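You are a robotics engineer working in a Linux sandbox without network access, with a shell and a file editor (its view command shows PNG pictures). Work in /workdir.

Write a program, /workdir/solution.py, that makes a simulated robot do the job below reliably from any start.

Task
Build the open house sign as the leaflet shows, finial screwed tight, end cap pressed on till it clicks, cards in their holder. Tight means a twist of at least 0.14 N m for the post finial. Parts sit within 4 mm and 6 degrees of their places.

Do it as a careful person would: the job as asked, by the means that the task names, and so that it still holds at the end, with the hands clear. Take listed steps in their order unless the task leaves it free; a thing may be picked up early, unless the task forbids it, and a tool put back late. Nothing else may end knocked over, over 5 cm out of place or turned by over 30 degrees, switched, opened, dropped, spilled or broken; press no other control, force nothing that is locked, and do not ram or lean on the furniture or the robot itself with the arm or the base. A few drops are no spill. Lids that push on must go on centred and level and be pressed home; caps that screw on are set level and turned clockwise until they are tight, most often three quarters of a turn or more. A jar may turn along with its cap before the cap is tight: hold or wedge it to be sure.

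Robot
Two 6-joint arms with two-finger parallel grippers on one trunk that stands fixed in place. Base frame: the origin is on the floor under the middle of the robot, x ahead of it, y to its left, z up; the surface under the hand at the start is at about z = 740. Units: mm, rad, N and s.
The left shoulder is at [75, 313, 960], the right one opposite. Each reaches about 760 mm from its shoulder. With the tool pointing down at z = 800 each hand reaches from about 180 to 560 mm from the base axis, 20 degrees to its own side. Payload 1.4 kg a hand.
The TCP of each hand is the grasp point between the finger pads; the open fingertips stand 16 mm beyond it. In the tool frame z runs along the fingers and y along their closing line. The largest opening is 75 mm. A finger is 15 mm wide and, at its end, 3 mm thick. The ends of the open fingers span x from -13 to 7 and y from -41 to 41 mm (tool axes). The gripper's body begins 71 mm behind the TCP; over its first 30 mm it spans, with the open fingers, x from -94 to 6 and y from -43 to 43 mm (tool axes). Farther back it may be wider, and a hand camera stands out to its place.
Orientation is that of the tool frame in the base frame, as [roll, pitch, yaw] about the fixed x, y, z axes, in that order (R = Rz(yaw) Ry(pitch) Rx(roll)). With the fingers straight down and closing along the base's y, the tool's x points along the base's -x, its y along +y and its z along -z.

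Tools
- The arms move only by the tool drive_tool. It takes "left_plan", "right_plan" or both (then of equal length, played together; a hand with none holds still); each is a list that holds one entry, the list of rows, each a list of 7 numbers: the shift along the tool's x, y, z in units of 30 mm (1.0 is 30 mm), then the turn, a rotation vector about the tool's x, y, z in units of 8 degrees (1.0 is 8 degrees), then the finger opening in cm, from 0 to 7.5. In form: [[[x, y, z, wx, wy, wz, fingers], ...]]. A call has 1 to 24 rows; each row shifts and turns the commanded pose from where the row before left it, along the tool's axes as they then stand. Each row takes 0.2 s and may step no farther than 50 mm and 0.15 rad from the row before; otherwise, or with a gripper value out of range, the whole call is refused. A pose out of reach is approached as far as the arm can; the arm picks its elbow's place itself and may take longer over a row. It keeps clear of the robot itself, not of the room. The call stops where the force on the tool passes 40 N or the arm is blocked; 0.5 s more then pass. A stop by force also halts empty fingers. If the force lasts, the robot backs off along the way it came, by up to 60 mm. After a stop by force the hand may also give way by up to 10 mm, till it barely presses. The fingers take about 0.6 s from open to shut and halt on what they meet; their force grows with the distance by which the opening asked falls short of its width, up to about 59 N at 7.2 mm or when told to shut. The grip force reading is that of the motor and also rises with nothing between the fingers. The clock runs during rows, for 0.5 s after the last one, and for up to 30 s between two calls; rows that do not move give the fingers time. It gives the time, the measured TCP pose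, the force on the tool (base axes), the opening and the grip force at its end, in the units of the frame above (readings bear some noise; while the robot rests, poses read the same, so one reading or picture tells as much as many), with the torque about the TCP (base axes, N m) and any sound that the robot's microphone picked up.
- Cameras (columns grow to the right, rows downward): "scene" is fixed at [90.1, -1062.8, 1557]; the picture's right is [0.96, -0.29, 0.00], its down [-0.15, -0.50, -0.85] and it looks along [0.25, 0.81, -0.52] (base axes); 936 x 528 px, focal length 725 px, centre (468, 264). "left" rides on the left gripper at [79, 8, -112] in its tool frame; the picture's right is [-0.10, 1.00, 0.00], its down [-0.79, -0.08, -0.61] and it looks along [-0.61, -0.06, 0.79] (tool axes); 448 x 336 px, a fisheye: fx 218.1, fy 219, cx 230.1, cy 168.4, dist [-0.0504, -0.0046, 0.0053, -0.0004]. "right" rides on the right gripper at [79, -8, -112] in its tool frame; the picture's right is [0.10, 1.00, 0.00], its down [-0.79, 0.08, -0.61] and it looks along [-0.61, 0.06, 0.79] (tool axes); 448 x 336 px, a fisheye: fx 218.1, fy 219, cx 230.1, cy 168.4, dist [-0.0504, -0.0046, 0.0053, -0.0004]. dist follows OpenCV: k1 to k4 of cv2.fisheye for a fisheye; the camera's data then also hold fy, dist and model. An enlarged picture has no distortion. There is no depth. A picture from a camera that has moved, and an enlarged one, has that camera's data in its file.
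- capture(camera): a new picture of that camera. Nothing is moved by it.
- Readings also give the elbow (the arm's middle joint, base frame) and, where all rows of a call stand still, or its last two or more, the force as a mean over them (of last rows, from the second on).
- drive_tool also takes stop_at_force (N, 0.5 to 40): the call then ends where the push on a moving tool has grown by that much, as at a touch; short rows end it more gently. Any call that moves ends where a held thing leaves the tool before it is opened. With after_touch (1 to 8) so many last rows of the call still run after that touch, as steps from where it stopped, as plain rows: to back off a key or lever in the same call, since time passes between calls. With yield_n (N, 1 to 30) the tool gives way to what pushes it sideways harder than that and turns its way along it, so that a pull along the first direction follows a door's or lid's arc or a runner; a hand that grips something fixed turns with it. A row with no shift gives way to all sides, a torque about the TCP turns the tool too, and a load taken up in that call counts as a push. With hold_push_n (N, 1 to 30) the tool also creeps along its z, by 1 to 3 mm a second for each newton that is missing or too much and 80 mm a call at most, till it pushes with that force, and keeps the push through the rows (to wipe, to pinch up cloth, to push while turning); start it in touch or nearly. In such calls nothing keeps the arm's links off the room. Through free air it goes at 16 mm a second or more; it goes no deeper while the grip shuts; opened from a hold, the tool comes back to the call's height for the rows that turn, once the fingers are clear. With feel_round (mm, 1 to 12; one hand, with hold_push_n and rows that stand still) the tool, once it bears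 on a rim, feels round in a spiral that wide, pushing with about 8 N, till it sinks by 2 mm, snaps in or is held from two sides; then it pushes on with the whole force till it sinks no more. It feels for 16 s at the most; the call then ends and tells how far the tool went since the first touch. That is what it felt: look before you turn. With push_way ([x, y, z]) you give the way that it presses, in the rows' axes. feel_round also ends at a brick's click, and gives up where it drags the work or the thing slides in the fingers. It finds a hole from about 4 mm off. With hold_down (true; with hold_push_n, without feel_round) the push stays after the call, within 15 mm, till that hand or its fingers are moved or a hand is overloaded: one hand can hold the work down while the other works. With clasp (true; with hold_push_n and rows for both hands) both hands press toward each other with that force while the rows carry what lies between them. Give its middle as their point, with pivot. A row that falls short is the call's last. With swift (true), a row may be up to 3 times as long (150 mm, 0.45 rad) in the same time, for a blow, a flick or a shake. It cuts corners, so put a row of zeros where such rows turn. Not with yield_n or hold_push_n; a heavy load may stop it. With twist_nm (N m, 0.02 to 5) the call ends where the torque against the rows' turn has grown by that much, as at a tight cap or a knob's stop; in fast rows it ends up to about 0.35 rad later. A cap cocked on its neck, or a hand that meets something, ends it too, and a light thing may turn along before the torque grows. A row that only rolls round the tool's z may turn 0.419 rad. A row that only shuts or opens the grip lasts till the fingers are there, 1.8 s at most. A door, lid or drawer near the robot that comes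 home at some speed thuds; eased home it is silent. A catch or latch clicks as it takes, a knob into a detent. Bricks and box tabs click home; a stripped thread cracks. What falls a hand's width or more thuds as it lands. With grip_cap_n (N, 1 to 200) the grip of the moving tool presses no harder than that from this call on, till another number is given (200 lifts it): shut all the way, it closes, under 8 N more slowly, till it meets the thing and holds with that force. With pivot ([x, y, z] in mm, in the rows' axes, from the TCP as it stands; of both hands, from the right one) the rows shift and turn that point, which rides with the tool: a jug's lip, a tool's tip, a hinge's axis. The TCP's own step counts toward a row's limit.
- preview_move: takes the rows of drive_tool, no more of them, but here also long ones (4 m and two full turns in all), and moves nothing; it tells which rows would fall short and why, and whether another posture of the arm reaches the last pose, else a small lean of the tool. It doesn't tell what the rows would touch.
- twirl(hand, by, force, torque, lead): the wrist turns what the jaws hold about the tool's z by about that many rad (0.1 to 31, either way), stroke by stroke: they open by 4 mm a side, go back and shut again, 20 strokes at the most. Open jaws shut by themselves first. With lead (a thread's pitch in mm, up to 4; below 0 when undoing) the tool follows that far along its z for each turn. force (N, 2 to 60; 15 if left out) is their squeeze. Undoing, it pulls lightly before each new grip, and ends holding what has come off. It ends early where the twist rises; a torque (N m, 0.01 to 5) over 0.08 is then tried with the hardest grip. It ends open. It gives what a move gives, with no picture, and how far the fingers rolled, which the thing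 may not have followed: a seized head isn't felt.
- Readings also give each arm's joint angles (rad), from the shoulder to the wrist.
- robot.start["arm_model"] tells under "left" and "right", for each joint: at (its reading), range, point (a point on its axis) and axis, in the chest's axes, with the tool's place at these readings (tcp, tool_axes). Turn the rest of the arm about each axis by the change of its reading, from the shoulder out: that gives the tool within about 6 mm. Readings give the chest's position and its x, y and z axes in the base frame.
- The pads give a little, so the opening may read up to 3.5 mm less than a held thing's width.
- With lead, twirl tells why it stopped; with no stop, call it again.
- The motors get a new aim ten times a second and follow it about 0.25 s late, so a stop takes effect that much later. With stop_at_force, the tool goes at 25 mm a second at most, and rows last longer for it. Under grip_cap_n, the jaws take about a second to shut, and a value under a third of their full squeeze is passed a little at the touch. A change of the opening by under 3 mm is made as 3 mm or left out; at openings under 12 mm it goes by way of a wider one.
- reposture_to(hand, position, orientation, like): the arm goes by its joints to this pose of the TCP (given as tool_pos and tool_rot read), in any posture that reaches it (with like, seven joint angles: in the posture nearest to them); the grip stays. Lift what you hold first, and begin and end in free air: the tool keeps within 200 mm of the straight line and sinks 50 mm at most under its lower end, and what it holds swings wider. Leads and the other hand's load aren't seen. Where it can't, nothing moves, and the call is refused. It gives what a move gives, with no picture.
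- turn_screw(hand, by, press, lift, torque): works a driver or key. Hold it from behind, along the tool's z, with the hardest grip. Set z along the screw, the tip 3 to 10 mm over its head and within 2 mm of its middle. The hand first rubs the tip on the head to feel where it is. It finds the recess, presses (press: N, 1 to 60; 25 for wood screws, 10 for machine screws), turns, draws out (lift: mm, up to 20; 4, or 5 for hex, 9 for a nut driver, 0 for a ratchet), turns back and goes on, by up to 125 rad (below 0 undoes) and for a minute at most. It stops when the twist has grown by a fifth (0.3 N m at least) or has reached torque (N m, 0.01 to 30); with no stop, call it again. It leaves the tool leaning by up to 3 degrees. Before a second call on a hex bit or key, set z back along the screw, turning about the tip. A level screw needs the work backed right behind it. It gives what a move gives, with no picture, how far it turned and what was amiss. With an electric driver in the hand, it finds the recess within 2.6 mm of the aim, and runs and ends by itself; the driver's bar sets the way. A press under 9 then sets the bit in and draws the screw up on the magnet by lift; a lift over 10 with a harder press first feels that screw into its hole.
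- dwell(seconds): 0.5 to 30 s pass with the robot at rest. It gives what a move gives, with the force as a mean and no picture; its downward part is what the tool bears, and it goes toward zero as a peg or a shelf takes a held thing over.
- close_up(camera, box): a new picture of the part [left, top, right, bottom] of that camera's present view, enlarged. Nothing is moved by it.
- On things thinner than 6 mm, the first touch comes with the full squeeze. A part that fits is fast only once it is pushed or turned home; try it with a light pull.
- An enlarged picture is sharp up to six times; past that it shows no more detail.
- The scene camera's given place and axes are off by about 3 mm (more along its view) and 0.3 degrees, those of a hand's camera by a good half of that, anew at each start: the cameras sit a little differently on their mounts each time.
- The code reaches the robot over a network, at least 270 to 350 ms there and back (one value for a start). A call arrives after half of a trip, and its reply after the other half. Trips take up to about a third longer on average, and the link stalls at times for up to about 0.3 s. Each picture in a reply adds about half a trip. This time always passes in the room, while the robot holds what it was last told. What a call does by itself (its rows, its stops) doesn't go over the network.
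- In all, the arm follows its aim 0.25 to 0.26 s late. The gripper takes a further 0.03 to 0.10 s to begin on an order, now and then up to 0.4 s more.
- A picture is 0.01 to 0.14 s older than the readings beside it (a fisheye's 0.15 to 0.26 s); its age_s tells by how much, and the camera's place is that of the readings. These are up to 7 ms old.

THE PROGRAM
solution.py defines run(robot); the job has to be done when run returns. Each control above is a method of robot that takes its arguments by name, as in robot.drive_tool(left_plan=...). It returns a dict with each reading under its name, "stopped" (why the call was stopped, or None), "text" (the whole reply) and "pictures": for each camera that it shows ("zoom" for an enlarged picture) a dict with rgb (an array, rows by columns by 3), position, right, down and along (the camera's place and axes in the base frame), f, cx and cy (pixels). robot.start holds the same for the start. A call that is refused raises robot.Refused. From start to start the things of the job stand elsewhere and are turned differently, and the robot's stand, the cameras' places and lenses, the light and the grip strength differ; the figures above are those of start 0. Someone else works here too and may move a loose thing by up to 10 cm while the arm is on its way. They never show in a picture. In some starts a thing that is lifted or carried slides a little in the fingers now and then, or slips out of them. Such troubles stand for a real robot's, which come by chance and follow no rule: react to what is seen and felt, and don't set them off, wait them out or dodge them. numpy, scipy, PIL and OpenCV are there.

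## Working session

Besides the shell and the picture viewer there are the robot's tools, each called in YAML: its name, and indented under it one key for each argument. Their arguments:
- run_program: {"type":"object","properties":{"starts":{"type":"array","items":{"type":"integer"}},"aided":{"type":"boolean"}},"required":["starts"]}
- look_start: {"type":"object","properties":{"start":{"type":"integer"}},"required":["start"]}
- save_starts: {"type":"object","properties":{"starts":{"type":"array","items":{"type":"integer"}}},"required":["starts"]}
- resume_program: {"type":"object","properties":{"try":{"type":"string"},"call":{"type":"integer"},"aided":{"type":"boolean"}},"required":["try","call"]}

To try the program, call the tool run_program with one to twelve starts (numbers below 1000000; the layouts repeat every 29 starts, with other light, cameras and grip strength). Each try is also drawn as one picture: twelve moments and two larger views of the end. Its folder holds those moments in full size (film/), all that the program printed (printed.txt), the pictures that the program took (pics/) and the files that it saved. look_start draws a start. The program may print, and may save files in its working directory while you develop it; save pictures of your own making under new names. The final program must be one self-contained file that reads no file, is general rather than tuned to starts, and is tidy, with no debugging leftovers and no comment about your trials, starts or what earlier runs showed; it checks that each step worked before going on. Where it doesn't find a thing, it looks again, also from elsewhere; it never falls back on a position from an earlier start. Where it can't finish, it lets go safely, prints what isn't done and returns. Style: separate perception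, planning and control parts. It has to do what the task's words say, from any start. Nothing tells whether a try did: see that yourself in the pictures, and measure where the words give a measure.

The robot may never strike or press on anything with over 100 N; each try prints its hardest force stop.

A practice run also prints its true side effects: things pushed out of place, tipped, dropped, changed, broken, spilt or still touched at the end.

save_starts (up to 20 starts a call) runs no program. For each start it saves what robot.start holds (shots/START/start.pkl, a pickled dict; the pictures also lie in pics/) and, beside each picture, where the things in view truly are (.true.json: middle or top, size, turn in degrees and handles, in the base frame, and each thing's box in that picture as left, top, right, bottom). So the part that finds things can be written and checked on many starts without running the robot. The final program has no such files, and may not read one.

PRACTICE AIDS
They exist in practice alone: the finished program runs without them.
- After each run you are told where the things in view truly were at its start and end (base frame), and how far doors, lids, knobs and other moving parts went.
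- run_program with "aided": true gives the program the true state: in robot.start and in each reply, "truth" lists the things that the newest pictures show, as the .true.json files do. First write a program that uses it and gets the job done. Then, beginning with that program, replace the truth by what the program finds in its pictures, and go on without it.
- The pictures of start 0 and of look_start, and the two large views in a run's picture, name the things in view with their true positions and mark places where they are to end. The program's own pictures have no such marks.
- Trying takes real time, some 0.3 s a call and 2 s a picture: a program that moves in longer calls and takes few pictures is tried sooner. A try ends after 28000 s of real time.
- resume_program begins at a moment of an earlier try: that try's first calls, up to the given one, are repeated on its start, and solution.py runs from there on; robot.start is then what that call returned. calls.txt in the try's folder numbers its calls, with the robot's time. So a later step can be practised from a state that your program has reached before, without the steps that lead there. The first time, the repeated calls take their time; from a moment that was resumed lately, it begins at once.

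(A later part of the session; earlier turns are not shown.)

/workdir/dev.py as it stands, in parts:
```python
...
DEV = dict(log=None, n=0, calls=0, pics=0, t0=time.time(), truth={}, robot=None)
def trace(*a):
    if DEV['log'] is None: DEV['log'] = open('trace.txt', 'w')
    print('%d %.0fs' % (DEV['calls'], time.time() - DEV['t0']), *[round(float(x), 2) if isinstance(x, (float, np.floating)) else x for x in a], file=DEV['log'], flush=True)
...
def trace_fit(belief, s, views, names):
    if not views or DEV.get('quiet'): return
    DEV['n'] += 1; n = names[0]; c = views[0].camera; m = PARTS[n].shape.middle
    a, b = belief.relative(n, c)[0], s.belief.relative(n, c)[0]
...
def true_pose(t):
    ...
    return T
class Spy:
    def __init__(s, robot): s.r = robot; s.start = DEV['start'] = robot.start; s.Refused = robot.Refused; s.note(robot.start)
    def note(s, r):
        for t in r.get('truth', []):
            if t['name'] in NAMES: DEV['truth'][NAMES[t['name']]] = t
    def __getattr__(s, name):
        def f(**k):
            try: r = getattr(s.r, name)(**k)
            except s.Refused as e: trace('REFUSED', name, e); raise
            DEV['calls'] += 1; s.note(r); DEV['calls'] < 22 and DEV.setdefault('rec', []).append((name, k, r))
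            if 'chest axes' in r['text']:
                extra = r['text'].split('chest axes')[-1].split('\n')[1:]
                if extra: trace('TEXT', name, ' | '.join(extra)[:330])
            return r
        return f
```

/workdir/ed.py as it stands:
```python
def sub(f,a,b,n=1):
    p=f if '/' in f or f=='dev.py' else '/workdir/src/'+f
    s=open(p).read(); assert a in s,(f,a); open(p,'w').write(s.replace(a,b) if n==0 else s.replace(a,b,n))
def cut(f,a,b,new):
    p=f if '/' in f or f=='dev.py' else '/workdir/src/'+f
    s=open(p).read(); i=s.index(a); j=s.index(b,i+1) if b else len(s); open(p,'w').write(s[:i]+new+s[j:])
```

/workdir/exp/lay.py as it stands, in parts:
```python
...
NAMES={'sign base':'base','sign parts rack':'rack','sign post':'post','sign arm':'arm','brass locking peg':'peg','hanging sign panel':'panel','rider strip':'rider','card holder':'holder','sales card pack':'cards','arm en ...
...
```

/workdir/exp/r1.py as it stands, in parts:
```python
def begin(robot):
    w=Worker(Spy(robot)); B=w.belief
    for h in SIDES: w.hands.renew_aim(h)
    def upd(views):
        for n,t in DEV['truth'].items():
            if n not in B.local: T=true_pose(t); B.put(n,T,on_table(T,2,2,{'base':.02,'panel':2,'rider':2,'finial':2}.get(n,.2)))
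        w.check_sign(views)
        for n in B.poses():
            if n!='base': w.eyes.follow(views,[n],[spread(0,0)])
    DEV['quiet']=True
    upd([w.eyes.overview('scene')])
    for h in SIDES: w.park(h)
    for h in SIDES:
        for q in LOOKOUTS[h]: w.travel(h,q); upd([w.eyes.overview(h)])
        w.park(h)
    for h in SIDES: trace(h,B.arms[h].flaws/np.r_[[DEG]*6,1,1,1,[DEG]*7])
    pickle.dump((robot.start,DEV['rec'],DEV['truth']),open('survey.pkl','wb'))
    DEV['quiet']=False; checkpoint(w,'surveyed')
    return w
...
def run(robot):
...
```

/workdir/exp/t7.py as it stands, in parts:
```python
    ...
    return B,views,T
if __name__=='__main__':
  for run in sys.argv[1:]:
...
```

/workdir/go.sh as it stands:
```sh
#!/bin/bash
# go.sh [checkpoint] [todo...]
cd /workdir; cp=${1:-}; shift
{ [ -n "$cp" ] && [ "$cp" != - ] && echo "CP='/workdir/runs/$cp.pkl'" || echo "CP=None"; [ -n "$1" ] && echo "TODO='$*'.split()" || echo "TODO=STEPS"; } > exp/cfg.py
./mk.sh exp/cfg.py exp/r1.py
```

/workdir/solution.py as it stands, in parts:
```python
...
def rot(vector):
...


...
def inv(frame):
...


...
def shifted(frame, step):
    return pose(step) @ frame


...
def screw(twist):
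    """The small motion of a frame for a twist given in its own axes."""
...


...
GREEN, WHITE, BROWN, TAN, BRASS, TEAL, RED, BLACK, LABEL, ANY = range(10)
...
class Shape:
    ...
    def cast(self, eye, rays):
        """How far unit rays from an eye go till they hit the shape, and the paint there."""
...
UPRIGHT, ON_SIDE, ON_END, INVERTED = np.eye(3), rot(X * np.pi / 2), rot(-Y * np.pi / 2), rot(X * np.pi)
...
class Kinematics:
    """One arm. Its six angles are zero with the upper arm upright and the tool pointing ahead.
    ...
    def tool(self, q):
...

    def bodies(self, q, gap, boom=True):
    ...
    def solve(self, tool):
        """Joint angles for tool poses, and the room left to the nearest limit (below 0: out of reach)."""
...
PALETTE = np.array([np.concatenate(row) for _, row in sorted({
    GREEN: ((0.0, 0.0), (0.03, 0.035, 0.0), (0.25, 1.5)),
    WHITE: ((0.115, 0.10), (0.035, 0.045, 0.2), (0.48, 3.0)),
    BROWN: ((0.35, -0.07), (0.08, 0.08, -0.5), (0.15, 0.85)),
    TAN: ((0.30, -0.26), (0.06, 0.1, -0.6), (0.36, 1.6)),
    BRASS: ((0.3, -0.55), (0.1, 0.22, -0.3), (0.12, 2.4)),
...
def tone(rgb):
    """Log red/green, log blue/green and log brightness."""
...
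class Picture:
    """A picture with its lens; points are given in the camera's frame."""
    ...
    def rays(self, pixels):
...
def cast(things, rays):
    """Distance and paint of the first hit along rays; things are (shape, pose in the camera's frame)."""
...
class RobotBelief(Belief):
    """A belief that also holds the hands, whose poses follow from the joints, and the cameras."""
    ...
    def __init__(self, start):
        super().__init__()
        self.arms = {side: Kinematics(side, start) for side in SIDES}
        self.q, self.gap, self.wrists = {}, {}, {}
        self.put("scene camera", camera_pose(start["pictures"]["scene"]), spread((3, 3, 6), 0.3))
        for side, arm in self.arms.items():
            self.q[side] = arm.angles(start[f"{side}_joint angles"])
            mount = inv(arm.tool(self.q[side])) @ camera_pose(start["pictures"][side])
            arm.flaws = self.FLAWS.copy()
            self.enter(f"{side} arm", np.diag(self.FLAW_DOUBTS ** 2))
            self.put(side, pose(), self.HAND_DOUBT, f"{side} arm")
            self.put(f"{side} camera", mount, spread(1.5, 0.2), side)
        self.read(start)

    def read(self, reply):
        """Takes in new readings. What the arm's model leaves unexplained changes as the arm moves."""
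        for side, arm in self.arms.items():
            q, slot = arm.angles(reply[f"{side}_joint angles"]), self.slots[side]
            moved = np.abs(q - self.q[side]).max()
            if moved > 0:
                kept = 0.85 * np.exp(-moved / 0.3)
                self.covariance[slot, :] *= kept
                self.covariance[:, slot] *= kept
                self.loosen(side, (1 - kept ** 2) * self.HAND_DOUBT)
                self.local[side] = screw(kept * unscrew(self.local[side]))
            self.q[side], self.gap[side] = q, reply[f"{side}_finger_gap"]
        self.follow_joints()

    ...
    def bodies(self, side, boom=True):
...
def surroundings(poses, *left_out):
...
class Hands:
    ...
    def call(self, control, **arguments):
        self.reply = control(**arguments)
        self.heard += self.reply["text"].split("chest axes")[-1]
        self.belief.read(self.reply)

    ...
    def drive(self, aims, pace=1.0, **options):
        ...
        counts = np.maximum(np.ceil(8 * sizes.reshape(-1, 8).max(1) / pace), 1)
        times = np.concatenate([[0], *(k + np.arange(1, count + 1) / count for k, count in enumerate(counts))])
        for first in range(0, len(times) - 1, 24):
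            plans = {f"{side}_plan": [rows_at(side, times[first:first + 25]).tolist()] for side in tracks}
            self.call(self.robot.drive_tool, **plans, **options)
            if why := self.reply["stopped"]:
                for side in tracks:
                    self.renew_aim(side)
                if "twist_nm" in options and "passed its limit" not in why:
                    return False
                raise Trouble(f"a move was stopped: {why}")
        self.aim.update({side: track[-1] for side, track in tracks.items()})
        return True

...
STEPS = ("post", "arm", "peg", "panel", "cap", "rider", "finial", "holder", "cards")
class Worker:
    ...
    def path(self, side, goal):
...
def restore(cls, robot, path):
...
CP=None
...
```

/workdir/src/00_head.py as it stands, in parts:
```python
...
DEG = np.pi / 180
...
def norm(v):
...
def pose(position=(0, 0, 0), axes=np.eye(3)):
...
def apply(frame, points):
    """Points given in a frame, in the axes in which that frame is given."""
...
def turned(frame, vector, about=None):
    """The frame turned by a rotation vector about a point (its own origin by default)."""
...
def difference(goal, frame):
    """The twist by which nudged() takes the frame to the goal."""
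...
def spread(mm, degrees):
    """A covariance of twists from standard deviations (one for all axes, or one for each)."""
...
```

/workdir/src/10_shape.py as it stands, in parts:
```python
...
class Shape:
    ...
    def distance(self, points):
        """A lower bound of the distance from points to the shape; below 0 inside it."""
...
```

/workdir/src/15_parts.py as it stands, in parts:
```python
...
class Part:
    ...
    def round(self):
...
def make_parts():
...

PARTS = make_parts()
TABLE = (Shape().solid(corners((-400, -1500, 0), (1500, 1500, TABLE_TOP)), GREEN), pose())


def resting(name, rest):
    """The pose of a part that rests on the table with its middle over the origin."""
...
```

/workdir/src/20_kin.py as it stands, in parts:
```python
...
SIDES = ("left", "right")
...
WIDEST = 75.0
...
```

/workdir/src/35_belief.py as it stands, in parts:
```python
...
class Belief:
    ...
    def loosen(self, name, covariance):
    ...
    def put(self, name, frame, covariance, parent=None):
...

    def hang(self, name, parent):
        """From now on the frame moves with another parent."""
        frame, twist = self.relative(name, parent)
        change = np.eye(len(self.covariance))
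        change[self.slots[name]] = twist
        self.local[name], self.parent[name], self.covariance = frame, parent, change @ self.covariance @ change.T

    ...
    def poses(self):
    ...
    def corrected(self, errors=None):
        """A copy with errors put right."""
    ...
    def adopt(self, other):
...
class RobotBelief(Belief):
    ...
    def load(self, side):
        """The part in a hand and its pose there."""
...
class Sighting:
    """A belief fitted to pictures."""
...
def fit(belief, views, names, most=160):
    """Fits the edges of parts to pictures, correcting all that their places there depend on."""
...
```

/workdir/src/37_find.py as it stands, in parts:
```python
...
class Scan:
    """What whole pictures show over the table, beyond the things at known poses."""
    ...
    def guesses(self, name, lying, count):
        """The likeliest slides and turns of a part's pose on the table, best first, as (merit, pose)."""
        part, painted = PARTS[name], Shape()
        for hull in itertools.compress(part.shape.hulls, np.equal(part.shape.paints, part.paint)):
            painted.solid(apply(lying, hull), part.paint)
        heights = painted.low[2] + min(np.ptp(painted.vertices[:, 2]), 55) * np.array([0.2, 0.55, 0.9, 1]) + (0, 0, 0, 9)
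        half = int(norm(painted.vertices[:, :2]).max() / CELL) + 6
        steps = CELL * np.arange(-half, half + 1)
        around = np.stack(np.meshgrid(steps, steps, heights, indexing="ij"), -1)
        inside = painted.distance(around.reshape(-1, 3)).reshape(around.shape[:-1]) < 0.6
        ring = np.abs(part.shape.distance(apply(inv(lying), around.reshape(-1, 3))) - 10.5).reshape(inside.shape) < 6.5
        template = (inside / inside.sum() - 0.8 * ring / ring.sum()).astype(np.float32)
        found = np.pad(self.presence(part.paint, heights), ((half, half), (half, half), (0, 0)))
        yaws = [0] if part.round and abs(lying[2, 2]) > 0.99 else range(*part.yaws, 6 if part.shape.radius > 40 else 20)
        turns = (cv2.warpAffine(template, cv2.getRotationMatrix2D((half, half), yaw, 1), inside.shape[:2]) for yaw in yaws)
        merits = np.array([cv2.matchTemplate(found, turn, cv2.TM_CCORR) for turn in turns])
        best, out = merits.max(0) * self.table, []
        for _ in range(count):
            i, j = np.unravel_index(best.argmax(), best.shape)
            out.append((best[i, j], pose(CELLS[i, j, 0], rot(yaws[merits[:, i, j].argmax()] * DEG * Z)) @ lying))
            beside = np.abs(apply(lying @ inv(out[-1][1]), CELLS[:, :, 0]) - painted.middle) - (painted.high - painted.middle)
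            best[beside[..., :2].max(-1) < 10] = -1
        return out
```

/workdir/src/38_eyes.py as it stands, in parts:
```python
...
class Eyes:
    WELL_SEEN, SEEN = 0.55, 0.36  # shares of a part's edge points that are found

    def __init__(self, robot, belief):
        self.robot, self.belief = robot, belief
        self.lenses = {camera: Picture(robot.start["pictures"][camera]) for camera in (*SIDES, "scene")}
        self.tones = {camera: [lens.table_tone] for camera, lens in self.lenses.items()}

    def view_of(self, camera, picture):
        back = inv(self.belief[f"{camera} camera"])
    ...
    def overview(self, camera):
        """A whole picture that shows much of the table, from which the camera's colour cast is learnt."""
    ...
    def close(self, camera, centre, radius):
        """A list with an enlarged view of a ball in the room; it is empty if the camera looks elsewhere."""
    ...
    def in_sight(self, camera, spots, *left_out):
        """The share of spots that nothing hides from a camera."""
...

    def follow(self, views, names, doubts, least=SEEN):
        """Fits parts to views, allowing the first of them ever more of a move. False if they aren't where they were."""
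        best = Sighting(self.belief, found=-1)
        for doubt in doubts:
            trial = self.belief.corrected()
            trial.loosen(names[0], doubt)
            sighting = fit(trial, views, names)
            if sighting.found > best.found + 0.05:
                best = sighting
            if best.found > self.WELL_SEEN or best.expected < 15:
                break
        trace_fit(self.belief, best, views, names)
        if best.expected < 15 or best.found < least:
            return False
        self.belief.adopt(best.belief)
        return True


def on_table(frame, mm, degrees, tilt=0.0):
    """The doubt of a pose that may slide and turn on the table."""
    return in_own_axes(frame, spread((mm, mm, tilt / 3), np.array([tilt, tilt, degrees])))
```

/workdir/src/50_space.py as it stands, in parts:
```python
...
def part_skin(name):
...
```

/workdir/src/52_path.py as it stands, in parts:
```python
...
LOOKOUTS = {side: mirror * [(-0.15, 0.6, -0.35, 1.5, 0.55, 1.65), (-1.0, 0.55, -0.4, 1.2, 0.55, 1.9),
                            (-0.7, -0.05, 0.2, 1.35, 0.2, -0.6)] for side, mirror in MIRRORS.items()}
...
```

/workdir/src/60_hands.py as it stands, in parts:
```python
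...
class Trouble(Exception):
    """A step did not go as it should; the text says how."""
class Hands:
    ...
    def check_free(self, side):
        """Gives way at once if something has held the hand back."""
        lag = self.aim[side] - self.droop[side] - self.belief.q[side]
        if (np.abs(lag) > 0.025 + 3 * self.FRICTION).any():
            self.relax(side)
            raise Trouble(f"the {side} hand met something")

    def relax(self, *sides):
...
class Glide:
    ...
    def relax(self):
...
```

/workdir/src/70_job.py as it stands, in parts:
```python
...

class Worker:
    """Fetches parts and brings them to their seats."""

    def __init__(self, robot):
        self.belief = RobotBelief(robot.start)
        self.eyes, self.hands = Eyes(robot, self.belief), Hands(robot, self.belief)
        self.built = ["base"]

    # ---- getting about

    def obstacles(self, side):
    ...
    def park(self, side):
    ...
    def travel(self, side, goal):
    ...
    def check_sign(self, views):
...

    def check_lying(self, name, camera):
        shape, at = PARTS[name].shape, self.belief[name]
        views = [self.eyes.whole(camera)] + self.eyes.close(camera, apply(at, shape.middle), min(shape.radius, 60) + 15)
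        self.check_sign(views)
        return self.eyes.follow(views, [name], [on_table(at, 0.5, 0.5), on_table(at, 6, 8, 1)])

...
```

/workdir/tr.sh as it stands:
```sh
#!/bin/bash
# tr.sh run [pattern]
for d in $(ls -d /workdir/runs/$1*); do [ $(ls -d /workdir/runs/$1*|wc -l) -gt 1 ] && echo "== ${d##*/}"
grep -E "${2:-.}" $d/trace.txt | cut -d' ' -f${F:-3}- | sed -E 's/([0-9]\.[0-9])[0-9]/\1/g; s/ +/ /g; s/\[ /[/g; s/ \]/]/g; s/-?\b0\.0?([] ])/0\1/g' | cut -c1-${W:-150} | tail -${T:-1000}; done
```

```bash
cd /workdir && cat > /tmp/e.py <<'E'
from ed import *
f='src/37_find.py'
cut(f,"        heights = painted.low[2]","        half = ","""        height = np.ptp(painted.vertices[:, 2]) if name != "leaflet" else 6  # only its foot stands out against the wall
        heights = painted.low[2] + height * np.array([0.2, 0.55, 0.9, 1]) + (0, 0, 0, 9)
""")
E
PYTHONPATH=/workdir python3 /tmp/e.py; ./go.sh -;  python3 exp/t7.py 032_start29 032_start8 032_start10 032_start11 032_start12 | tr '\n' ';'
```

```text
29 0 lea#2 .34/.45 20mm 1° 1s;29 1 lea#3 .33/.44 29mm 1° 1s;8 0 lea#0 .41/.37 354mm 2° 1s;8 1 lea#0 .39/.36 354mm 2° 1s;10 0 lea#3 .27/.37 218mm 56° 1s;10 1 lea#1 .32/.34 142mm 56° 1s;11 0 lea#3 .29/.36 22mm 2° 1s;11 1 lea#0 .37/.31 106mm 10° 1s;12 0 lea#3 .29/.34 9mm 4° 1s;12 1 lea#3 .28/.35 6mm 2° 1s;
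```

```bash
cd /workdir && cat > /tmp/e.py <<'E'
from ed import *
f='src/37_find.py'
cut(f,"        height = np.ptp","        half = ","""        heights = painted.low[2] + min(np.ptp(painted.vertices[:, 2]), 55) * np.array([0.2, 0.55, 0.9, 1]) + (0, 0, 0, 9)
""")
cut(f,"        inside = painted.distance(","        template = ","""        distance = painted.distance(around.reshape(-1, 3)).reshape(around.shape[:-1])
        inside, ring = distance < 0.6, (distance > 4) & (distance < 17)
""")
f='src/38_eyes.py'
sub(f,"    WELL_SEEN, SEEN = 0.55, 0.36  # shares of a part's edge points that are found","    WELL_SEEN, RECOGNISED, SEEN = 0.55, 0.46, 0.36  # merits of a sighting")
cut(f,"    def follow(self","def on_table",'''    def best_fit(self, views, names, doubts):
        """Fits parts to views, allowing the first of them ever more of a move."""
        best = None
        for doubt in doubts:
            trial = self.belief.corrected()
            trial.loosen(names[0], doubt)
            sighting = fit(trial, views, names)
            if best is None or sighting.merit > best.merit + 0.05:
                best = sighting
            if best.merit > self.WELL_SEEN or not best.merit:
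                break
        trace_fit(self.belief, best, views, names)
        return best

    def follow(self, views, names, doubts, least=SEEN):
        """Corrects the belief by a sighting of parts. False if they aren't where they were, None if they are hidden."""
        best = self.best_fit(views, names, doubts)
        if best.merit > least:
            self.belief.adopt(best.belief)
        return bool(best.merit > least) if best.merit else None

    def close_ups(self, name, at, count=2):
        """Enlarged views of a part at a pose, from the cameras that see it best."""
        shape, skin = PARTS[name].shape, apply(at, part_skin(name))
        middle = apply(at, shape.middle)
        merits = {camera: self.in_sight(camera, skin, name) - norm(self.belief[f"{camera} camera"][:3, 3] - middle) / 5000
                  for camera in self.lenses}
        return [view for camera in sorted(merits, key=merits.get)[-count:] if merits[camera] > 0.1
                for view in self.close(camera, middle, shape.radius + 25)]

    def try_guess(self, name, guess, views):
        """The best sighting of a part near a guessed pose, which may be the wrong way round."""
        part, sightings = PARTS[name], []
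        views = views * (part.shape.radius > 100) + self.close_ups(name, guess) * (part.shape.radius < 200)
        on_axis = abs(guess[2, 2]) > 0.99
        count = 1 if on_axis and (part.symmetry > 1 or part.footing) else 8 if part.round else 2
        for k in range(count):
            trial, at = self.belief.corrected(), turned(guess, 2 * np.pi * k / count * Z, apply(guess, part.shape.middle))
            tilt = 2 if part.footing or (part.round and not on_axis) else 0.02 if name == "base" else 0.2
            trial.put(name, at, on_table(at, 3 + part.shape.radius / 25, min(400 / part.shape.radius, 12), tilt))
            sightings.append(fit(trial, views, [name]))
        best = max(sightings, key=lambda each: each.merit)
        trace_fit(best.belief, best, views, [name])
        return best

    def find(self, name, overviews, rests):
        """Looks for a part where it last was, then wherever whole pictures suggest. True if it is found."""
        belief, part = self.belief, PARTS[name]
        if name in belief.local:
            views = overviews + self.close_ups(name, belief[name], 1)
            if self.follow(views, [name], [on_table(belief[name], 1, 1)], self.RECOGNISED):
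                return True
        scan = Scan(belief, overviews, {other: at for other, at in belief.poses().items() if not belief.hangs_on(other, name)})
        guesses = sorted((guess for rest in part.rests[:rests] for guess in scan.guesses(name, resting(name, rest), 4)),
                         key=lambda guess: -guess[0])
        guesses = [at for merit, at in guesses[:6] if merit > max(0.12, 0.6 * guesses[0][0])]
        if name in RACK_SLOTS and "rack" in belief.local:
            guesses.insert(0, belief["rack"] @ RACK_SLOTS[name])
        best = Sighting(belief)
        for guess in guesses:
            best = max(best, self.try_guess(name, guess, overviews), key=lambda each: each.merit)
            if best.merit > self.WELL_SEEN:
                break
        trace("FIND", name, best.merit, name in best.belief.local and off_truth(name, best.belief[name]))
        if best.merit > self.RECOGNISED:
            belief.adopt(best.belief)
        return best.merit > self.RECOGNISED


''')
f='src/35_belief.py'
sub(f,"    def hang(self, name, parent):",'''    def hangs_on(self, name, root):
        return name == root or (name in self.parent and self.hangs_on(self.parent[name], root))

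    def hang(self, name, parent):''')
f='src/15_parts.py'
sub(f,"PARTS = make_parts()\n",'''PARTS = make_parts()
RACK_SLOTS = {"panel": pose((0, 41.5, 4)), "rider": pose((-26, 0, 8))}
''')
f='src/70_job.py'
sub(f,'''

class Worker:''','''SOUGHT = ("base", "rack", "leaflet", "panel", "rider", "holder", "arm", "post", "cards", "finial", "cap", "peg")


class Worker:''')
sub(f,'''    def check_lying(''','''    def survey(self, wanted, rounds=1):
        """Looks the table over from one pair of lookouts after another, till the wanted parts are found."""
        unsure = [name for name in SOUGHT if self.belief.parent.get(name) is None]
        for k in range(6):
            for side, order in zip(SIDES, ((0, 1, 2), (1, 0, 2))):
                if not self.belief.load(side):
                    self.hands.opening[side] = WIDEST
                    self.travel(side, LOOKOUTS[side][order[k % 3]])
            views = [self.eyes.overview(camera) for camera in ("scene", *SIDES)]
            if "base" in unsure and self.eyes.find("base", views[:1 if k < 2 else 3], 1):
                unsure.remove("base")
            if "base" not in unsure:
                for view in views[1:]:
                    self.check_sign([view])
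                for name in set(self.belief.poses()) - {*unsure, *self.built, "leaflet"}:
                    self.eyes.follow(views, [name], [spread(0, 0)])
                unsure = [name for name in unsure if not self.eyes.find(name, views, 1 if k < rounds - 1 else None)]
            trace("UNSURE", k, unsure)
            if k >= rounds - 1 and not {"base", *wanted} & {*unsure}:
                break
        return unsure

    def check_lying(''')
f='dev.py'
sub(f,"class Spy:","""def off_truth(n, at):
    if n not in DEV['truth']: return ''
    T = true_pose(DEV['truth'][n]); m = PARTS[n].shape.middle
    return 'off %.0fmm %.0fdeg' % (norm(apply(at, m) - DEV['truth'][n]['centre']), min(norm(difference(at @ u, T)[3:]) for u in PARTS[n].turns) / DEG)
class Spy:""")
f='exp/r1.py'
cut(f,"    def upd(views)","    for h in SIDES: trace(h","""    for h in SIDES: w.park(h)
    w.survey(SOUGHT,3)
    trace('SURVEYED',[n+off_truth(n,T)[3:] for n,T in B.poses().items()])
""")
sub(f,"    pickle.dump((robot.start,DEV['rec'],DEV['truth']),open('survey.pkl','wb'))\n","")
sub('dev.py',"; DEV['calls'] < 22 and DEV.setdefault('rec', []).append((name, k, r))","")
f='src/60_hands.py'
sub(f,"""            self.relax(side)
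            raise Trouble(f"the {side} hand met""","""            trace("LAG", lag * 100, self.belief.q[side], self.reply[f"{side}_contact_force"])
            self.relax(side)
            raise Trouble(f"the {side} hand met""")
E
PYTHONPATH=/workdir python3 /tmp/e.py; ./go.sh - base
```

```text
(no output)
```

run_program:
  starts: [1,2,3,4]
  aided: true

```text
start 1: the program crashed; ended at 20 s after 10 calls; force stops 0; side effects: none; picture: runs/033_start1/film.png
truly, at the start (base frame, mm): sign post middle [395.0, 77.0, 754.0], turned -85.0 degrees; sign arm middle [326.0, -295.0, 754.0], turned -92.0 degrees; brass locking peg middle [332.0, -122.0, 760.0], turned 149.0 degrees; hanging sign panel middle [607.0, 99.0, 806.0], turned -83.0 degrees; rider strip middle [562.0, 120.0, 764.0], turned -83.0 degrees; card holder middle [390.0, -526.0, 754.0], turned 82.0 degrees; sales card pack middle [607.0, -115.0, 765.0], turned 46.0 degrees; arm end cap middle [449.0, -359.0, 749.0], turned 95.0 degrees; post finial middle [558.0, -358.0, 755.0], turned 155.0 degrees; sign base middle [470.0, -175.0, 768.0], turned -90.0 degrees; sign parts rack middle [565.0, 94.0, 749.0], turned -83.0 degrees
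truly, at the end (base frame, mm): sign post middle [395.0, 77.0, 754.0], turned -85.0 degrees; sign arm middle [326.0, -295.0, 754.0], turned -92.0 degrees; brass locking peg middle [332.0, -122.0, 760.0], turned 149.0 degrees; hanging sign panel middle [607.0, 99.0, 806.0], turned -83.0 degrees; rider strip middle [562.0, 120.0, 764.0], turned -83.0 degrees; card holder middle [390.0, -526.0, 754.0], turned 82.0 degrees; sales card pack middle [607.0, -115.0, 765.0], turned 46.0 degrees; arm end cap middle [449.0, -359.0, 749.0], turned 95.0 degrees; post finial middle [558.0, -358.0, 755.0], turned 155.0 degrees; sign parts rack middle [565.0, 94.0, 749.0], turned -83.0 degrees; sign base middle [470.0, -175.0, 768.0], turned -90.0 degrees
truly, parts that move: back door lever turns from 0 (shut) to 40 (open) degrees: -0 at the start, -0 to -0 on the way, -0 at the end
Traceback (most recent call last):
  File "solution.py", line 2392, in run
    w=restore(Worker,Spy(robot),CP) if CP else begin(robot)
                                               ~~~~~^^^^^^^
  File "solution.py", line 2377, in begin
    w.survey(SOUGHT,3)
    ~~~~~~~~^^^^^^^^^^
  File "solution.py", line 1981, in survey
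    if "base" in unsure and self.eyes.find("base", views[:1 if k < 2 else 3], 1):
                            ~~~~~~~~~~~~~~^^^^^^^^^^^^^^^^^^^^^^^^^^^^^^^^^^^^^^
  File "solution.py", line 1197, in find
    best = max(best, self.try_guess(name, guess, overviews), key=lambda each: each.merit)
                     ~~~~~~~~~~~~~~^^^^^^^^^^^^^^^^^^^^^^^^
  File "solution.py", line 1170, in try_guess
    views = views * (part.shape.radius > 100) + self.close_ups(name, guess) * (part.shape.radius < 200)
            ~~~~~~^~~~~~~~~~~~~~~~~~~~~~~~~~~
TypeError: can't multiply sequence by non-int of type 'numpy.bool'

start 2: the program crashed; ended at 21 s after 10 calls; force stops 0; side effects: none; picture: runs/033_start2/film.png
truly, at the start (base frame, mm): sign post middle [326.0, 30.0, 754.0], turned -89.0 degrees; sign arm middle [377.0, -297.0, 754.0], turned -92.0 degrees; brass locking peg middle [591.0, -171.0, 760.0], turned -18.0 degrees; hanging sign panel middle [498.0, 202.0, 806.0], turned -58.0 degrees; rider strip middle [448.0, 202.0, 764.0], turned -58.0 degrees; card holder middle [530.0, -337.0, 754.0], turned 94.0 degrees; sales card pack middle [286.0, -137.0, 765.0], turned -83.0 degrees; arm end cap middle [442.0, -439.0, 749.0], turned 175.0 degrees; post finial middle [295.0, -342.0, 755.0], turned -139.0 degrees; sign base middle [470.0, -125.0, 768.0], turned -90.0 degrees; sign parts rack middle [462.0, 180.0, 749.0], turned -58.0 degrees
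truly, at the end (base frame, mm): sign post middle [326.0, 30.0, 754.0], turned -89.0 degrees; sign arm middle [377.0, -297.0, 754.0], turned -92.0 degrees; brass locking peg middle [591.0, -171.0, 760.0], turned -18.0 degrees; hanging sign panel middle [498.0, 202.0, 806.0], turned -58.0 degrees; rider strip middle [448.0, 202.0, 764.0], turned -58.0 degrees; card holder middle [530.0, -337.0, 754.0], turned 94.0 degrees; sales card pack middle [286.0, -137.0, 765.0], turned -83.0 degrees; arm end cap middle [442.0, -439.0, 749.0], turned 175.0 degrees; post finial middle [295.0, -342.0, 755.0], turned -139.0 degrees; sign parts rack middle [462.0, 180.0, 749.0], turned -58.0 degrees; sign base middle [470.0, -125.0, 768.0], turned -90.0 degrees
truly, parts that move: back door lever turns from 0 (shut) to 40 (open) degrees: -0 at the start, -0 to -0 on the way, -0 at the end
Traceback (most recent call last):
  File "solution.py", line 2392, in run
    w=restore(Worker,Spy(robot),CP) if CP else begin(robot)
                                               ~~~~~^^^^^^^
  File "solution.py", line 2377, in begin
    w.survey(SOUGHT,3)
    ~~~~~~~~^^^^^^^^^^
  File "solution.py", line 1981, in survey
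    if "base" in unsure and self.eyes.find("base", views[:1 if k < 2 else 3], 1):
                            ~~~~~~~~~~~~~~^^^^^^^^^^^^^^^^^^^^^^^^^^^^^^^^^^^^^^
  File "solution.py", line 1197, in find
    best = max(best, self.try_guess(name, guess, overviews), key=lambda each: each.merit)
                     ~~~~~~~~~~~~~~^^^^^^^^^^^^^^^^^^^^^^^^
  File "solution.py", line 1170, in try_guess
    views = views * (part.shape.radius > 100) + self.close_ups(name, guess) * (part.shape.radius < 200)
            ~~~~~~^~~~~~~~~~~~~~~~~~~~~~~~~~~
TypeError: can't multiply sequence by non-int of type 'numpy.bool'

start 3: the program crashed; ended at 22 s after 10 calls; force stops 0; side effects: none; picture: runs/033_start3/film.png
truly, at the start (base frame, mm): sign post middle [308.0, 115.0, 754.0], turned -76.0 degrees; sign arm middle [335.0, -188.0, 754.0], turned -94.0 degrees; brass locking peg middle [498.0, 385.0, 760.0], turned 124.0 degrees; hanging sign panel middle [496.0, 221.0, 806.0], turned -78.0 degrees; rider strip middle [450.0, 238.0, 764.0], turned -78.0 degrees; card holder middle [267.0, -99.0, 754.0], turned -95.0 degrees; sales card pack middle [651.0, 265.0, 765.0], turned 27.0 degrees; arm end cap middle [572.0, -108.0, 749.0], turned -145.0 degrees; post finial middle [535.0, -233.0, 755.0], turned -61.0 degrees; sign base middle [470.0, -25.0, 768.0], turned -90.0 degrees; sign parts rack middle [455.0, 212.0, 749.0], turned -78.0 degrees; sign leaflet middle [724.0, -252.0, 873.0], turned -86.0 degrees
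truly, at the end (base frame, mm): sign post middle [308.0, 115.0, 754.0], turned -76.0 degrees; sign arm middle [335.0, -188.0, 754.0], turned -94.0 degrees; brass locking peg middle [498.0, 385.0, 760.0], turned 124.0 degrees; hanging sign panel middle [496.0, 221.0, 806.0], turned -78.0 degrees; rider strip middle [450.0, 238.0, 764.0], turned -78.0 degrees; card holder middle [267.0, -99.0, 754.0], turned -95.0 degrees; sales card pack middle [651.0, 265.0, 765.0], turned 27.0 degrees; arm end cap middle [572.0, -108.0, 749.0], turned -145.0 degrees; post finial middle [535.0, -233.0, 755.0], turned -61.0 degrees; sign base middle [470.0, -25.0, 768.0], turned -90.0 degrees; sign parts rack middle [455.0, 212.0, 749.0], turned -78.0 degrees; sign leaflet middle [724.0, -252.0, 873.0], turned -86.0 degrees
Traceback (most recent call last):
  File "solution.py", line 2392, in run
    w=restore(Worker,Spy(robot),CP) if CP else begin(robot)
                                               ~~~~~^^^^^^^
  File "solution.py", line 2377, in begin
    w.survey(SOUGHT,3)
    ~~~~~~~~^^^^^^^^^^
  File "solution.py", line 1981, in survey
    if "base" in unsure and self.eyes.find("base", views[:1 if k < 2 else 3], 1):
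                            ~~~~~~~~~~~~~~^^^^^^^^^^^^^^^^^^^^^^^^^^^^^^^^^^^^^^
  File "solution.py", line 1197, in find
    best = max(best, self.try_guess(name, guess, overviews), key=lambda each: each.merit)
                     ~~~~~~~~~~~~~~^^^^^^^^^^^^^^^^^^^^^^^^
  File "solution.py", line 1170, in try_guess
    views = views * (part.shape.radius > 100) + self.close_ups(name, guess) * (part.shape.radius < 200)
            ~~~~~~^~~~~~~~~~~~~~~~~~~~~~~~~~~
TypeError: can't multiply sequence by non-int of type 'numpy.bool'

start 4: the program crashed; ended at 21 s after 10 calls; force stops 0; side effects: none; picture: runs/033_start4/film.png
truly, at the start (base frame, mm): sign post middle [293.0, 71.0, 754.0], turned -59.0 degrees; sign arm middle [339.0, -243.0, 754.0], turned -96.0 degrees; brass locking peg middle [634.0, -91.0, 760.0], turned -130.0 degrees; hanging sign panel middle [542.0, 219.0, 806.0], turned -82.0 degrees; rider strip middle [497.0, 238.0, 764.0], turned -82.0 degrees; card holder middle [269.0, -182.0, 754.0], turned -110.0 degrees; sales card pack middle [640.0, 17.0, 765.0], turned 137.0 degrees; arm end cap middle [401.0, -251.0, 749.0], turned 6.0 degrees; post finial middle [248.0, -82.0, 755.0], turned 154.0 degrees; sign base middle [470.0, -75.0, 768.0], turned -90.0 degrees; sign parts rack middle [501.0, 213.0, 749.0], turned -82.0 degrees
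truly, at the end (base frame, mm): sign post middle [293.0, 71.0, 754.0], turned -59.0 degrees; sign arm middle [339.0, -243.0, 754.0], turned -96.0 degrees; brass locking peg middle [634.0, -91.0, 760.0], turned -130.0 degrees; hanging sign panel middle [542.0, 219.0, 806.0], turned -82.0 degrees; rider strip middle [497.0, 238.0, 764.0], turned -82.0 degrees; card holder middle [269.0, -182.0, 754.0], turned -110.0 degrees; sales card pack middle [640.0, 17.0, 765.0], turned 137.0 degrees; arm end cap middle [401.0, -251.0, 749.0], turned 6.0 degrees; sign parts rack middle [501.0, 213.0, 749.0], turned -82.0 degrees; sign base middle [470.0, -75.0, 768.0], turned -90.0 degrees
Traceback (most recent call last):
  File "solution.py", line 2392, in run
    w=restore(Worker,Spy(robot),CP) if CP else begin(robot)
                                               ~~~~~^^^^^^^
  File "solution.py", line 2377, in begin
    w.survey(SOUGHT,3)
    ~~~~~~~~^^^^^^^^^^
  File "solution.py", line 1981, in survey
    if "base" in unsure and self.eyes.find("base", views[:1 if k < 2 else 3], 1):
                            ~~~~~~~~~~~~~~^^^^^^^^^^^^^^^^^^^^^^^^^^^^^^^^^^^^^^
  File "solution.py", line 1197, in find
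    best = max(best, self.try_guess(name, guess, overviews), key=lambda each: each.merit)
                     ~~~~~~~~~~~~~~^^^^^^^^^^^^^^^^^^^^^^^^
  File "solution.py", line 1170, in try_guess
    views = views * (part.shape.radius > 100) + self.close_ups(name, guess) * (part.shape.radius < 200)
            ~~~~~~^~~~~~~~~~~~~~~~~~~~~~~~~~~
TypeError: can't multiply sequence by non-int of type 'numpy.bool'
```

```bash
cd /workdir && cat exp/lay.py | head -30; cat > exp/mock.py <<'E'
"""offline stand-in: python3 exp/mock.py layout [eyes] [parts...]"""
import sys,os,pickle,json,glob,types; sys.path.insert(0,'/workdir')
import solution as S
from solution import *
class Mock:
    class Refused(Exception): pass
    def __init__(s,k):
        s.start=pickle.load(open(f'/workdir/shots/{k}/start.pkl','rb')); tr={}
        for f in glob.glob(f'/workdir/shots/{k}/pics/*.true.json'):
            j=json.load(open(f))
            for t in (j if isinstance(j,list) else j['things']):
                if t['name'] in NAMES: tr[NAMES[t['name']]]=t
        s.start['truth']=list(tr.values()); s.W={n:true_pose(t) for n,t in tr.items()}
        if 'leaflet' not in s.W: s.W['leaflet']=pose(np.r_[s.W['base'][:2,3]+(240,-230),0],rot(-Z*np.pi/2))@resting('leaflet',UPRIGHT)
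        s.B=RobotBelief(s.start); s.K={h:Kinematics(h,s.start) for h in SIDES}; s.r={k:v for k,v in s.start.items() if k not in('pictures','truth')}
        s.aim={h:s.K[h].tool(s.B.q[h]) for h in SIDES}; s.held={}; s.note=''; s.n=0; s.events={}; s.turn=0
        s.tone={c:Picture(d).table_tone for c,d in s.start['pictures'].items()}
    def reply(s,stop=None):
        s.n+=1
        if s.n in s.events: s.events.pop(s.n)(s)
        out={**s.r,'stopped':stop,'text':'chest axes'+s.note}; s.note=''; return out
    def setq(s,h):
        K=s.K[h]; q=K.solve(s.aim[h])[0]; r=np.zeros(7); r[K.READ_INDEX]=q*K.signs+K.READ_ZERO
        s.r[h+'_joint angles']=r.tolist(); s.B.read(s.r)
        if h in s.held: n,g=s.held[h]; s.W[n]=s.B[h]@g
    def reposture_to(s,hand,position,orientation,like):
        s.aim[hand]=pose(position,Rotation.from_euler('xyz',orientation).as_matrix()); s.setq(hand); return s.reply()
    def dwell(s,seconds): return s.reply()
    def seat(s,n): return s.W[PARTS[n].host]@PARTS[n].seat
    def drive_tool(s,**k):
        stop=None
        for h in SIDES:
            if h+'_plan' not in k: continue
            rows=np.array(k[h+'_plan'][0]); assert len(rows)<=24 and norm(rows[:,:3]).max()*30<50 and norm(rows[:,3:6]).max()*8*DEG<.15
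            for r in rows: s.aim[h]=s.aim[h]@screw(r[:6]*np.r_[30,30,30,[8*DEG]*3])
            f0=s.W['finial']; s.setq(h); o=rows[-1,6]*10; T=s.B[h]
            if h in s.held and o>s.r[h+'_finger_gap']+.5:
                n=s.held.pop(h)[0]
                if PARTS[n].host and norm((s.seat(n)-s.W[n])[:3,3])<14:
                    s.W[n]=max(s.seat(n)@PARTS[n].turns,key=lambda e:(e*s.W[n])[:3,:3].sum())
                    if n=='finial': s.W[n]=shifted(s.W[n],max(0,3-s.turn/6.28)*Z)
            if h not in s.held:
                s.r[h+'_finger_gap']=o
                for n,F in s.W.items() if o<1 else ():
                    d=[min(cast([(PARTS[n].shape,inv(T@pose((0,40*g,z)))@F)],np.array([-g*Y]))[0][0] for z in(0,5,10)) for g in(1,-1)]
                    if sum(d)<80:
                        s.r[h+'_finger_gap']=80-sum(d)
                        if n!='post' or F[2,2]<.9 or F[2,3]>755: s.held[h]=(n,inv(T)@F)
            n=s.held.get(h,[0])[0]
            if n=='cap' and norm((s.seat(n)-s.W[n])[:3,3])<14: s.note='\nheard: snap'
            if n=='finial' and norm((s.seat(n)-s.W[n])[:3,3])<8:
                s.turn-=difference(s.W[n],f0)[5]
                if s.turn>20 and 'twist_nm' in k: stop='the twist grew'
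        s.B.read(s.r); return s.reply(stop)
    def render(s,camera,d,F):
        p=Picture(d); h,w=p.rgb.shape[:2]; px=np.stack(np.meshgrid(np.arange(0,w,2)+.5,np.arange(0,h,2)+.5),-1)
        things=surroundings(s.W)+[b for x in SIDES for b in s.B.bodies(x,x!=camera)]
        paint=cast([(a,inv(F)@b) for a,b in things],p.rays(px).reshape(-1,3))[1].reshape(px.shape[:2])
        t=PALETTE[:,:2]+s.tone[camera][:2]; t[ANY]=t[BLACK]; c=np.c_[np.exp(t[:,0]),np.ones(10),np.exp(t[:,1])]; c*=(np.array([1,1.6,.45,1,1,.5,.7,.3,1.2,.3])*105/c.mean(1))[:,None]
        return {**d,'rgb':cv2.GaussianBlur(cv2.resize(c[paint],(w,h)),(0,0),.8)}
    def capture(s,camera): return {'text':'','pictures':{camera:s.render(camera,s.start['pictures'][camera],s.B[camera+' camera'])}}
    def close_up(s,camera,box):
        L=Picture(s.start['pictures'][camera]); r=L.rays(np.reshape(box,(2,2))); r=r[:,:2]/r[:,2:]; f=448/np.abs(r[1]-r[0]).max(); c=224-f*r.mean(0)
        return {'text':'','pictures':{'zoom':s.render(camera,dict(rgb=np.full((448,448,3),99),f=f,cx=c[0],cy=c[1]),s.B[camera+' camera'])}}
def oracle(m):
    def follow(e,views,names,*a,**k):
        n=names[0]; B=e.belief; T=max(m.W[n]@PARTS[n].turns,key=lambda x:(x*B[n])[:3,:3].sum())
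        if norm((T-B[n])[:3,3])>20: return False
        B.local[n]=inv(B[B.parent[n]])@T; return True
    def find(e,n,*a,**k): e.belief.put(n,m.W[n],spread(1,1)); return True
    Eyes.follow=follow; Eyes.find=find; Eyes.overview=Eyes.whole=lambda e,c:e.view_of(c,e.lenses[c]); Eyes.close=lambda *a:[]
if __name__=='__main__':
    k=int(sys.argv[1]); a=sys.argv[2:]; m=Mock(k); d=f'/workdir/runs/mock{k}'; os.makedirs(d,exist_ok=True); os.chdir(d)
    if a[:1]==['eyes']: a=a[1:]
    else: oracle(m)
    S.TODO=a or STEPS; S.CP=None
    if os.environ.get('EV'): exec(os.environ['EV'])
    S.run(m)
E
cat > /tmp/e.py <<'E'
from ed import *
sub('src/38_eyes.py',"views = views * (part.shape.radius > 100) + self.close_ups(name, guess) * (part.shape.radius < 200)","views = views if name == \"leaflet\" else self.close_ups(name, guess)")
sub('exp/r1.py',"    w=restore(Worker,Spy(robot),CP) if CP else begin(robot)\n    try:\n","    try:\n        w=restore(Worker,Spy(robot),CP) if CP else begin(robot)\n")
s=open('exp/r1.py').read()+"    except Exception: trace('END CRASH',traceback.format_exc()[-900:])\n"; open('exp/r1.py','w').write(s)
E
PYTHONPATH=/workdir python3 /tmp/e.py; ./go.sh - base; time python3 exp/mock.py 1 eyes base; F=2 W=300 ./tr.sh mock1 | grep -v 'fit#'
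```

```text
import sys,json,time; sys.path.insert(0,'/workdir/exp'); sys.path.insert(0,'/workdir')
from io_ import *
from sheet import sheet
from PIL import Image
NAMES={'sign base':'base','sign parts rack':'rack','sign post':'post','sign arm':'arm','brass locking peg':'peg','hanging sign panel':'panel','rider strip':'rider','card holder':'holder','sales card pack':'cards','arm end cap':'cap','post finial':'finial','sign leaflet':'leaflet'}
def true_pose(t):
    n=NAMES[t['name']]; P=PARTS[n]; T=pose(t['centre'],rot(Z*t['yaw']*DEG)@P.rests[0])@pose(-P.shape.middle)
    if n not in('panel','rider'): T[2,3]+=740-apply(T,P.shape.vertices)[:,2].min()
    else: T[2,3]=t['foot_top_z'][0]
    return T
def layout(s):
    T={}
    for c in ('scene','left','right'):
        for t in json.load(open(f'/workdir/shots/{s}/pics/000_{c}.true.json'))['things']:
            if t['name'] in NAMES: T[NAMES[t['name']]]=true_pose(t)
    if 'leaflet' not in T: T['leaflet']=shifted(T['base'],(290,-250,0))
    return pickle.load(open(f'/workdir/shots/{s}/start.pkl','rb')),T
def rT(r,h): return pose(r[h+'_tool_pos'],Rotation.from_euler('xyz',r[h+'_tool_rot']).as_matrix())
def wire(pic,C,things,sc=1,col=(255,255,0),im=None):
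    if im is None: im=cv2.resize(pic.rgb.astype('u1'),None,fx=sc,fy=sc,interpolation=cv2.INTER_CUBIC)
    for sh,T in things:
        for h in sh.hulls:
            H=ConvexHull(h)
            for a,nb in enumerate(H.neighbors):
                for b in nb[nb>a]:
                    if H.equations[a,:3]@H.equations[b,:3]<.95:
                        e=h[np.intersect1d(H.simplices[a],H.simplices[b])]; P=apply(inv(C)@T,np.linspace(e[0],e[1],12)); P=P[P[:,2]>10]
                        if len(P)>1: cv2.polylines(im,[np.clip((((pic.project(P)+.5)*sc-.5)*16),-1e6,1e6).astype('i4')],False,col,1,cv2.LINE_AA,4)
    return im
3s FIND base 0.6 off 6mm 0deg
6s FIND rack 0.4 off 3mm 0deg
7s FIND leaflet 0.8 
10s FIND panel 0.3 off 5mm 1deg
15s FIND rider 0.2 off 543mm 171deg
19s FIND holder 0.4 off 3mm 0deg
23s FIND arm 0.5 off 4mm 0deg
26s FIND post 0.6 off 4mm 0deg
29s FIND cards 0.7 off 3mm 0deg
32s FIND finial 0.4 off 3mm 2deg
33s FIND cap 0.3 off 2mm 5deg
35s FIND peg 0.5 off 3mm 1deg
35s UNSURE 0 ['rack', 'panel', 'rider', 'holder', 'finial', 'cap']
39s FIND rack 0.4 off 4mm 0deg
42s FIND panel 0.3 off 5mm 180deg
46s FIND rider 0.2 off 669mm 165deg
51s FIND holder 0.4 off 2mm 0deg
53s FIND finial 0.5 off 4mm 0deg
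55s FIND cap 0.4 off 3mm 5deg
55s UNSURE 1 ['rack', 'panel', 'rider', 'cap']
59s FIND rack 0.3 off 4mm 0deg
69s FIND panel 0.3 off 4mm 180deg
79s FIND rider 0.2 off 409mm 174deg
82s FIND cap 0.4 off 3mm 180deg
82s UNSURE 2 ['rack', 'panel', 'rider']
86s FIND rack 0.4 off 4mm 0deg
92s FIND panel 0.3 off 4mm 180deg
101s FIND rider 0.2 off 669mm 165deg
101s UNSURE 3 ['rack', 'panel', 'rider']
106s FIND rack 0.4 off 4mm 0deg
113s FIND panel 0.3 off 4mm 180deg
122s FIND rider 0.2 off 99mm 121deg
122s UNSURE 4 ['rack', 'panel', 'rider']
126s FIND rack 0.3 off 4mm 0deg
135s FIND panel 0.3 off 4mm 180deg
144s FIND rider 0.2 off 395mm 173deg
144s UNSURE 5 ['rack', 'panel', 'rider']
144s SURVEYED ['base 3mm 0deg', 'leaflet', 'arm 2mm 0deg', 'post 3mm 0deg', 'cards 3mm 0deg', 'peg 3mm 1deg', 'holder 2mm 0deg', 'finial 3mm 0deg', 'cap 3mm 180deg']
144s left [-0.1 0.2 0.2 0.1 0 0 3.2 -3. -2.1 0 -0.8 0 0 0 0.4 0.9]
144s right [-0.1 0.5 0.1 -0.1 0.1 0 0.1 -2.7 -2.2 0 -1.2 0 0 0 0.4 0.9]
144s checkpoint surveyed
real	2m24.749s
user	3m13.427s
sys	0m1.941s
```

run_program:
  starts: [1,2,3]
  aided: true

```text
start 1: the program ran to its end; ended at 100 s after 59 calls; force stops 0; side effects: none; picture: runs/034_start1/film.png
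truly, at the start (base frame, mm): sign post middle [395.0, 77.0, 754.0], turned -85.0 degrees; sign arm middle [326.0, -295.0, 754.0], turned -92.0 degrees; brass locking peg middle [332.0, -122.0, 760.0], turned 149.0 degrees; hanging sign panel middle [607.0, 99.0, 806.0], turned -83.0 degrees; rider strip middle [562.0, 120.0, 764.0], turned -83.0 degrees; card holder middle [390.0, -526.0, 754.0], turned 82.0 degrees; sales card pack middle [607.0, -115.0, 765.0], turned 46.0 degrees; arm end cap middle [449.0, -359.0, 749.0], turned 95.0 degrees; post finial middle [558.0, -358.0, 755.0], turned 155.0 degrees; sign base middle [470.0, -175.0, 768.0], turned -90.0 degrees; sign parts rack middle [565.0, 94.0, 749.0], turned -83.0 degrees
truly, at the end (base frame, mm): sign post middle [395.0, 77.0, 754.0], turned -85.0 degrees; sign arm middle [326.0, -295.0, 754.0], turned -92.0 degrees; brass locking peg middle [332.0, -122.0, 760.0], turned 149.0 degrees; hanging sign panel middle [607.0, 99.0, 806.0], turned -83.0 degrees; rider strip middle [562.0, 120.0, 764.0], turned -83.0 degrees; card holder middle [390.0, -526.0, 754.0], turned 82.0 degrees; sales card pack middle [607.0, -115.0, 765.0], turned 46.0 degrees; arm end cap middle [449.0, -359.0, 749.0], turned 95.0 degrees; post finial middle [558.0, -358.0, 755.0], turned 155.0 degrees; sign base middle [470.0, -175.0, 768.0], turned -90.0 degrees; sign parts rack middle [565.0, 94.0, 749.0], turned -83.0 degrees
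truly, parts that move: back door lever turns from 0 (shut) to 40 (open) degrees: -0 at the start, -0 to -0 on the way, -0 at the end

start 2: the program ran to its end; ended at 257 s after 179 calls; force stops 0; side effects: none; picture: runs/034_start2/film.png
truly, at the start (base frame, mm): sign post middle [326.0, 30.0, 754.0], turned -89.0 degrees; sign arm middle [377.0, -297.0, 754.0], turned -92.0 degrees; brass locking peg middle [591.0, -171.0, 760.0], turned -18.0 degrees; hanging sign panel middle [498.0, 202.0, 806.0], turned -58.0 degrees; rider strip middle [448.0, 202.0, 764.0], turned -58.0 degrees; card holder middle [530.0, -337.0, 754.0], turned 94.0 degrees; sales card pack middle [286.0, -137.0, 765.0], turned -83.0 degrees; arm end cap middle [442.0, -439.0, 749.0], turned 175.0 degrees; post finial middle [295.0, -342.0, 755.0], turned -139.0 degrees; sign base middle [470.0, -125.0, 768.0], turned -90.0 degrees; sign parts rack middle [462.0, 180.0, 749.0], turned -58.0 degrees
truly, at the end (base frame, mm): sign post middle [326.0, 30.0, 754.0], turned -89.0 degrees; sign arm middle [377.0, -297.0, 754.0], turned -92.0 degrees; brass locking peg middle [591.0, -171.0, 760.0], turned -18.0 degrees; hanging sign panel middle [498.0, 202.0, 806.0], turned -58.0 degrees; rider strip middle [448.0, 202.0, 764.0], turned -58.0 degrees; card holder middle [530.0, -337.0, 754.0], turned 94.0 degrees; sales card pack middle [286.0, -137.0, 765.0], turned -83.0 degrees; arm end cap middle [442.0, -439.0, 749.0], turned 175.0 degrees; post finial middle [295.0, -342.0, 755.0], turned -139.0 degrees; sign parts rack middle [462.0, 180.0, 749.0], turned -58.0 degrees; sign base middle [470.0, -125.0, 768.0], turned -90.0 degrees
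truly, parts that move: back door lever turns from 0 (shut) to 40 (open) degrees: -0 at the start, -0 to -0 on the way, -0 at the end

start 3: the program ran to its end; ended at 156 s after 89 calls; force stops 0; side effects: none; picture: runs/034_start3/film.png
truly, at the start (base frame, mm): sign post middle [308.0, 115.0, 754.0], turned -76.0 degrees; sign arm middle [335.0, -188.0, 754.0], turned -94.0 degrees; brass locking peg middle [498.0, 385.0, 760.0], turned 124.0 degrees; hanging sign panel middle [496.0, 221.0, 806.0], turned -78.0 degrees; rider strip middle [450.0, 238.0, 764.0], turned -78.0 degrees; card holder middle [267.0, -99.0, 754.0], turned -95.0 degrees; sales card pack middle [651.0, 265.0, 765.0], turned 27.0 degrees; arm end cap middle [572.0, -108.0, 749.0], turned -145.0 degrees; post finial middle [535.0, -233.0, 755.0], turned -61.0 degrees; sign base middle [470.0, -25.0, 768.0], turned -90.0 degrees; sign parts rack middle [455.0, 212.0, 749.0], turned -78.0 degrees; sign leaflet middle [724.0, -252.0, 873.0], turned -86.0 degrees
truly, at the end (base frame, mm): sign post middle [308.0, 115.0, 754.0], turned -76.0 degrees; sign arm middle [335.0, -188.0, 754.0], turned -94.0 degrees; brass locking peg middle [498.0, 385.0, 760.0], turned 124.0 degrees; hanging sign panel middle [496.0, 221.0, 806.0], turned -78.0 degrees; rider strip middle [450.0, 238.0, 764.0], turned -78.0 degrees; card holder middle [267.0, -99.0, 754.0], turned -95.0 degrees; sales card pack middle [651.0, 265.0, 765.0], turned 27.0 degrees; arm end cap middle [572.0, -108.0, 749.0], turned -145.0 degrees; post finial middle [535.0, -233.0, 755.0], turned -61.0 degrees; sign parts rack middle [455.0, 212.0, 749.0], turned -78.0 degrees; sign base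 middle [470.0, -25.0, 768.0], turned -90.0 degrees
```

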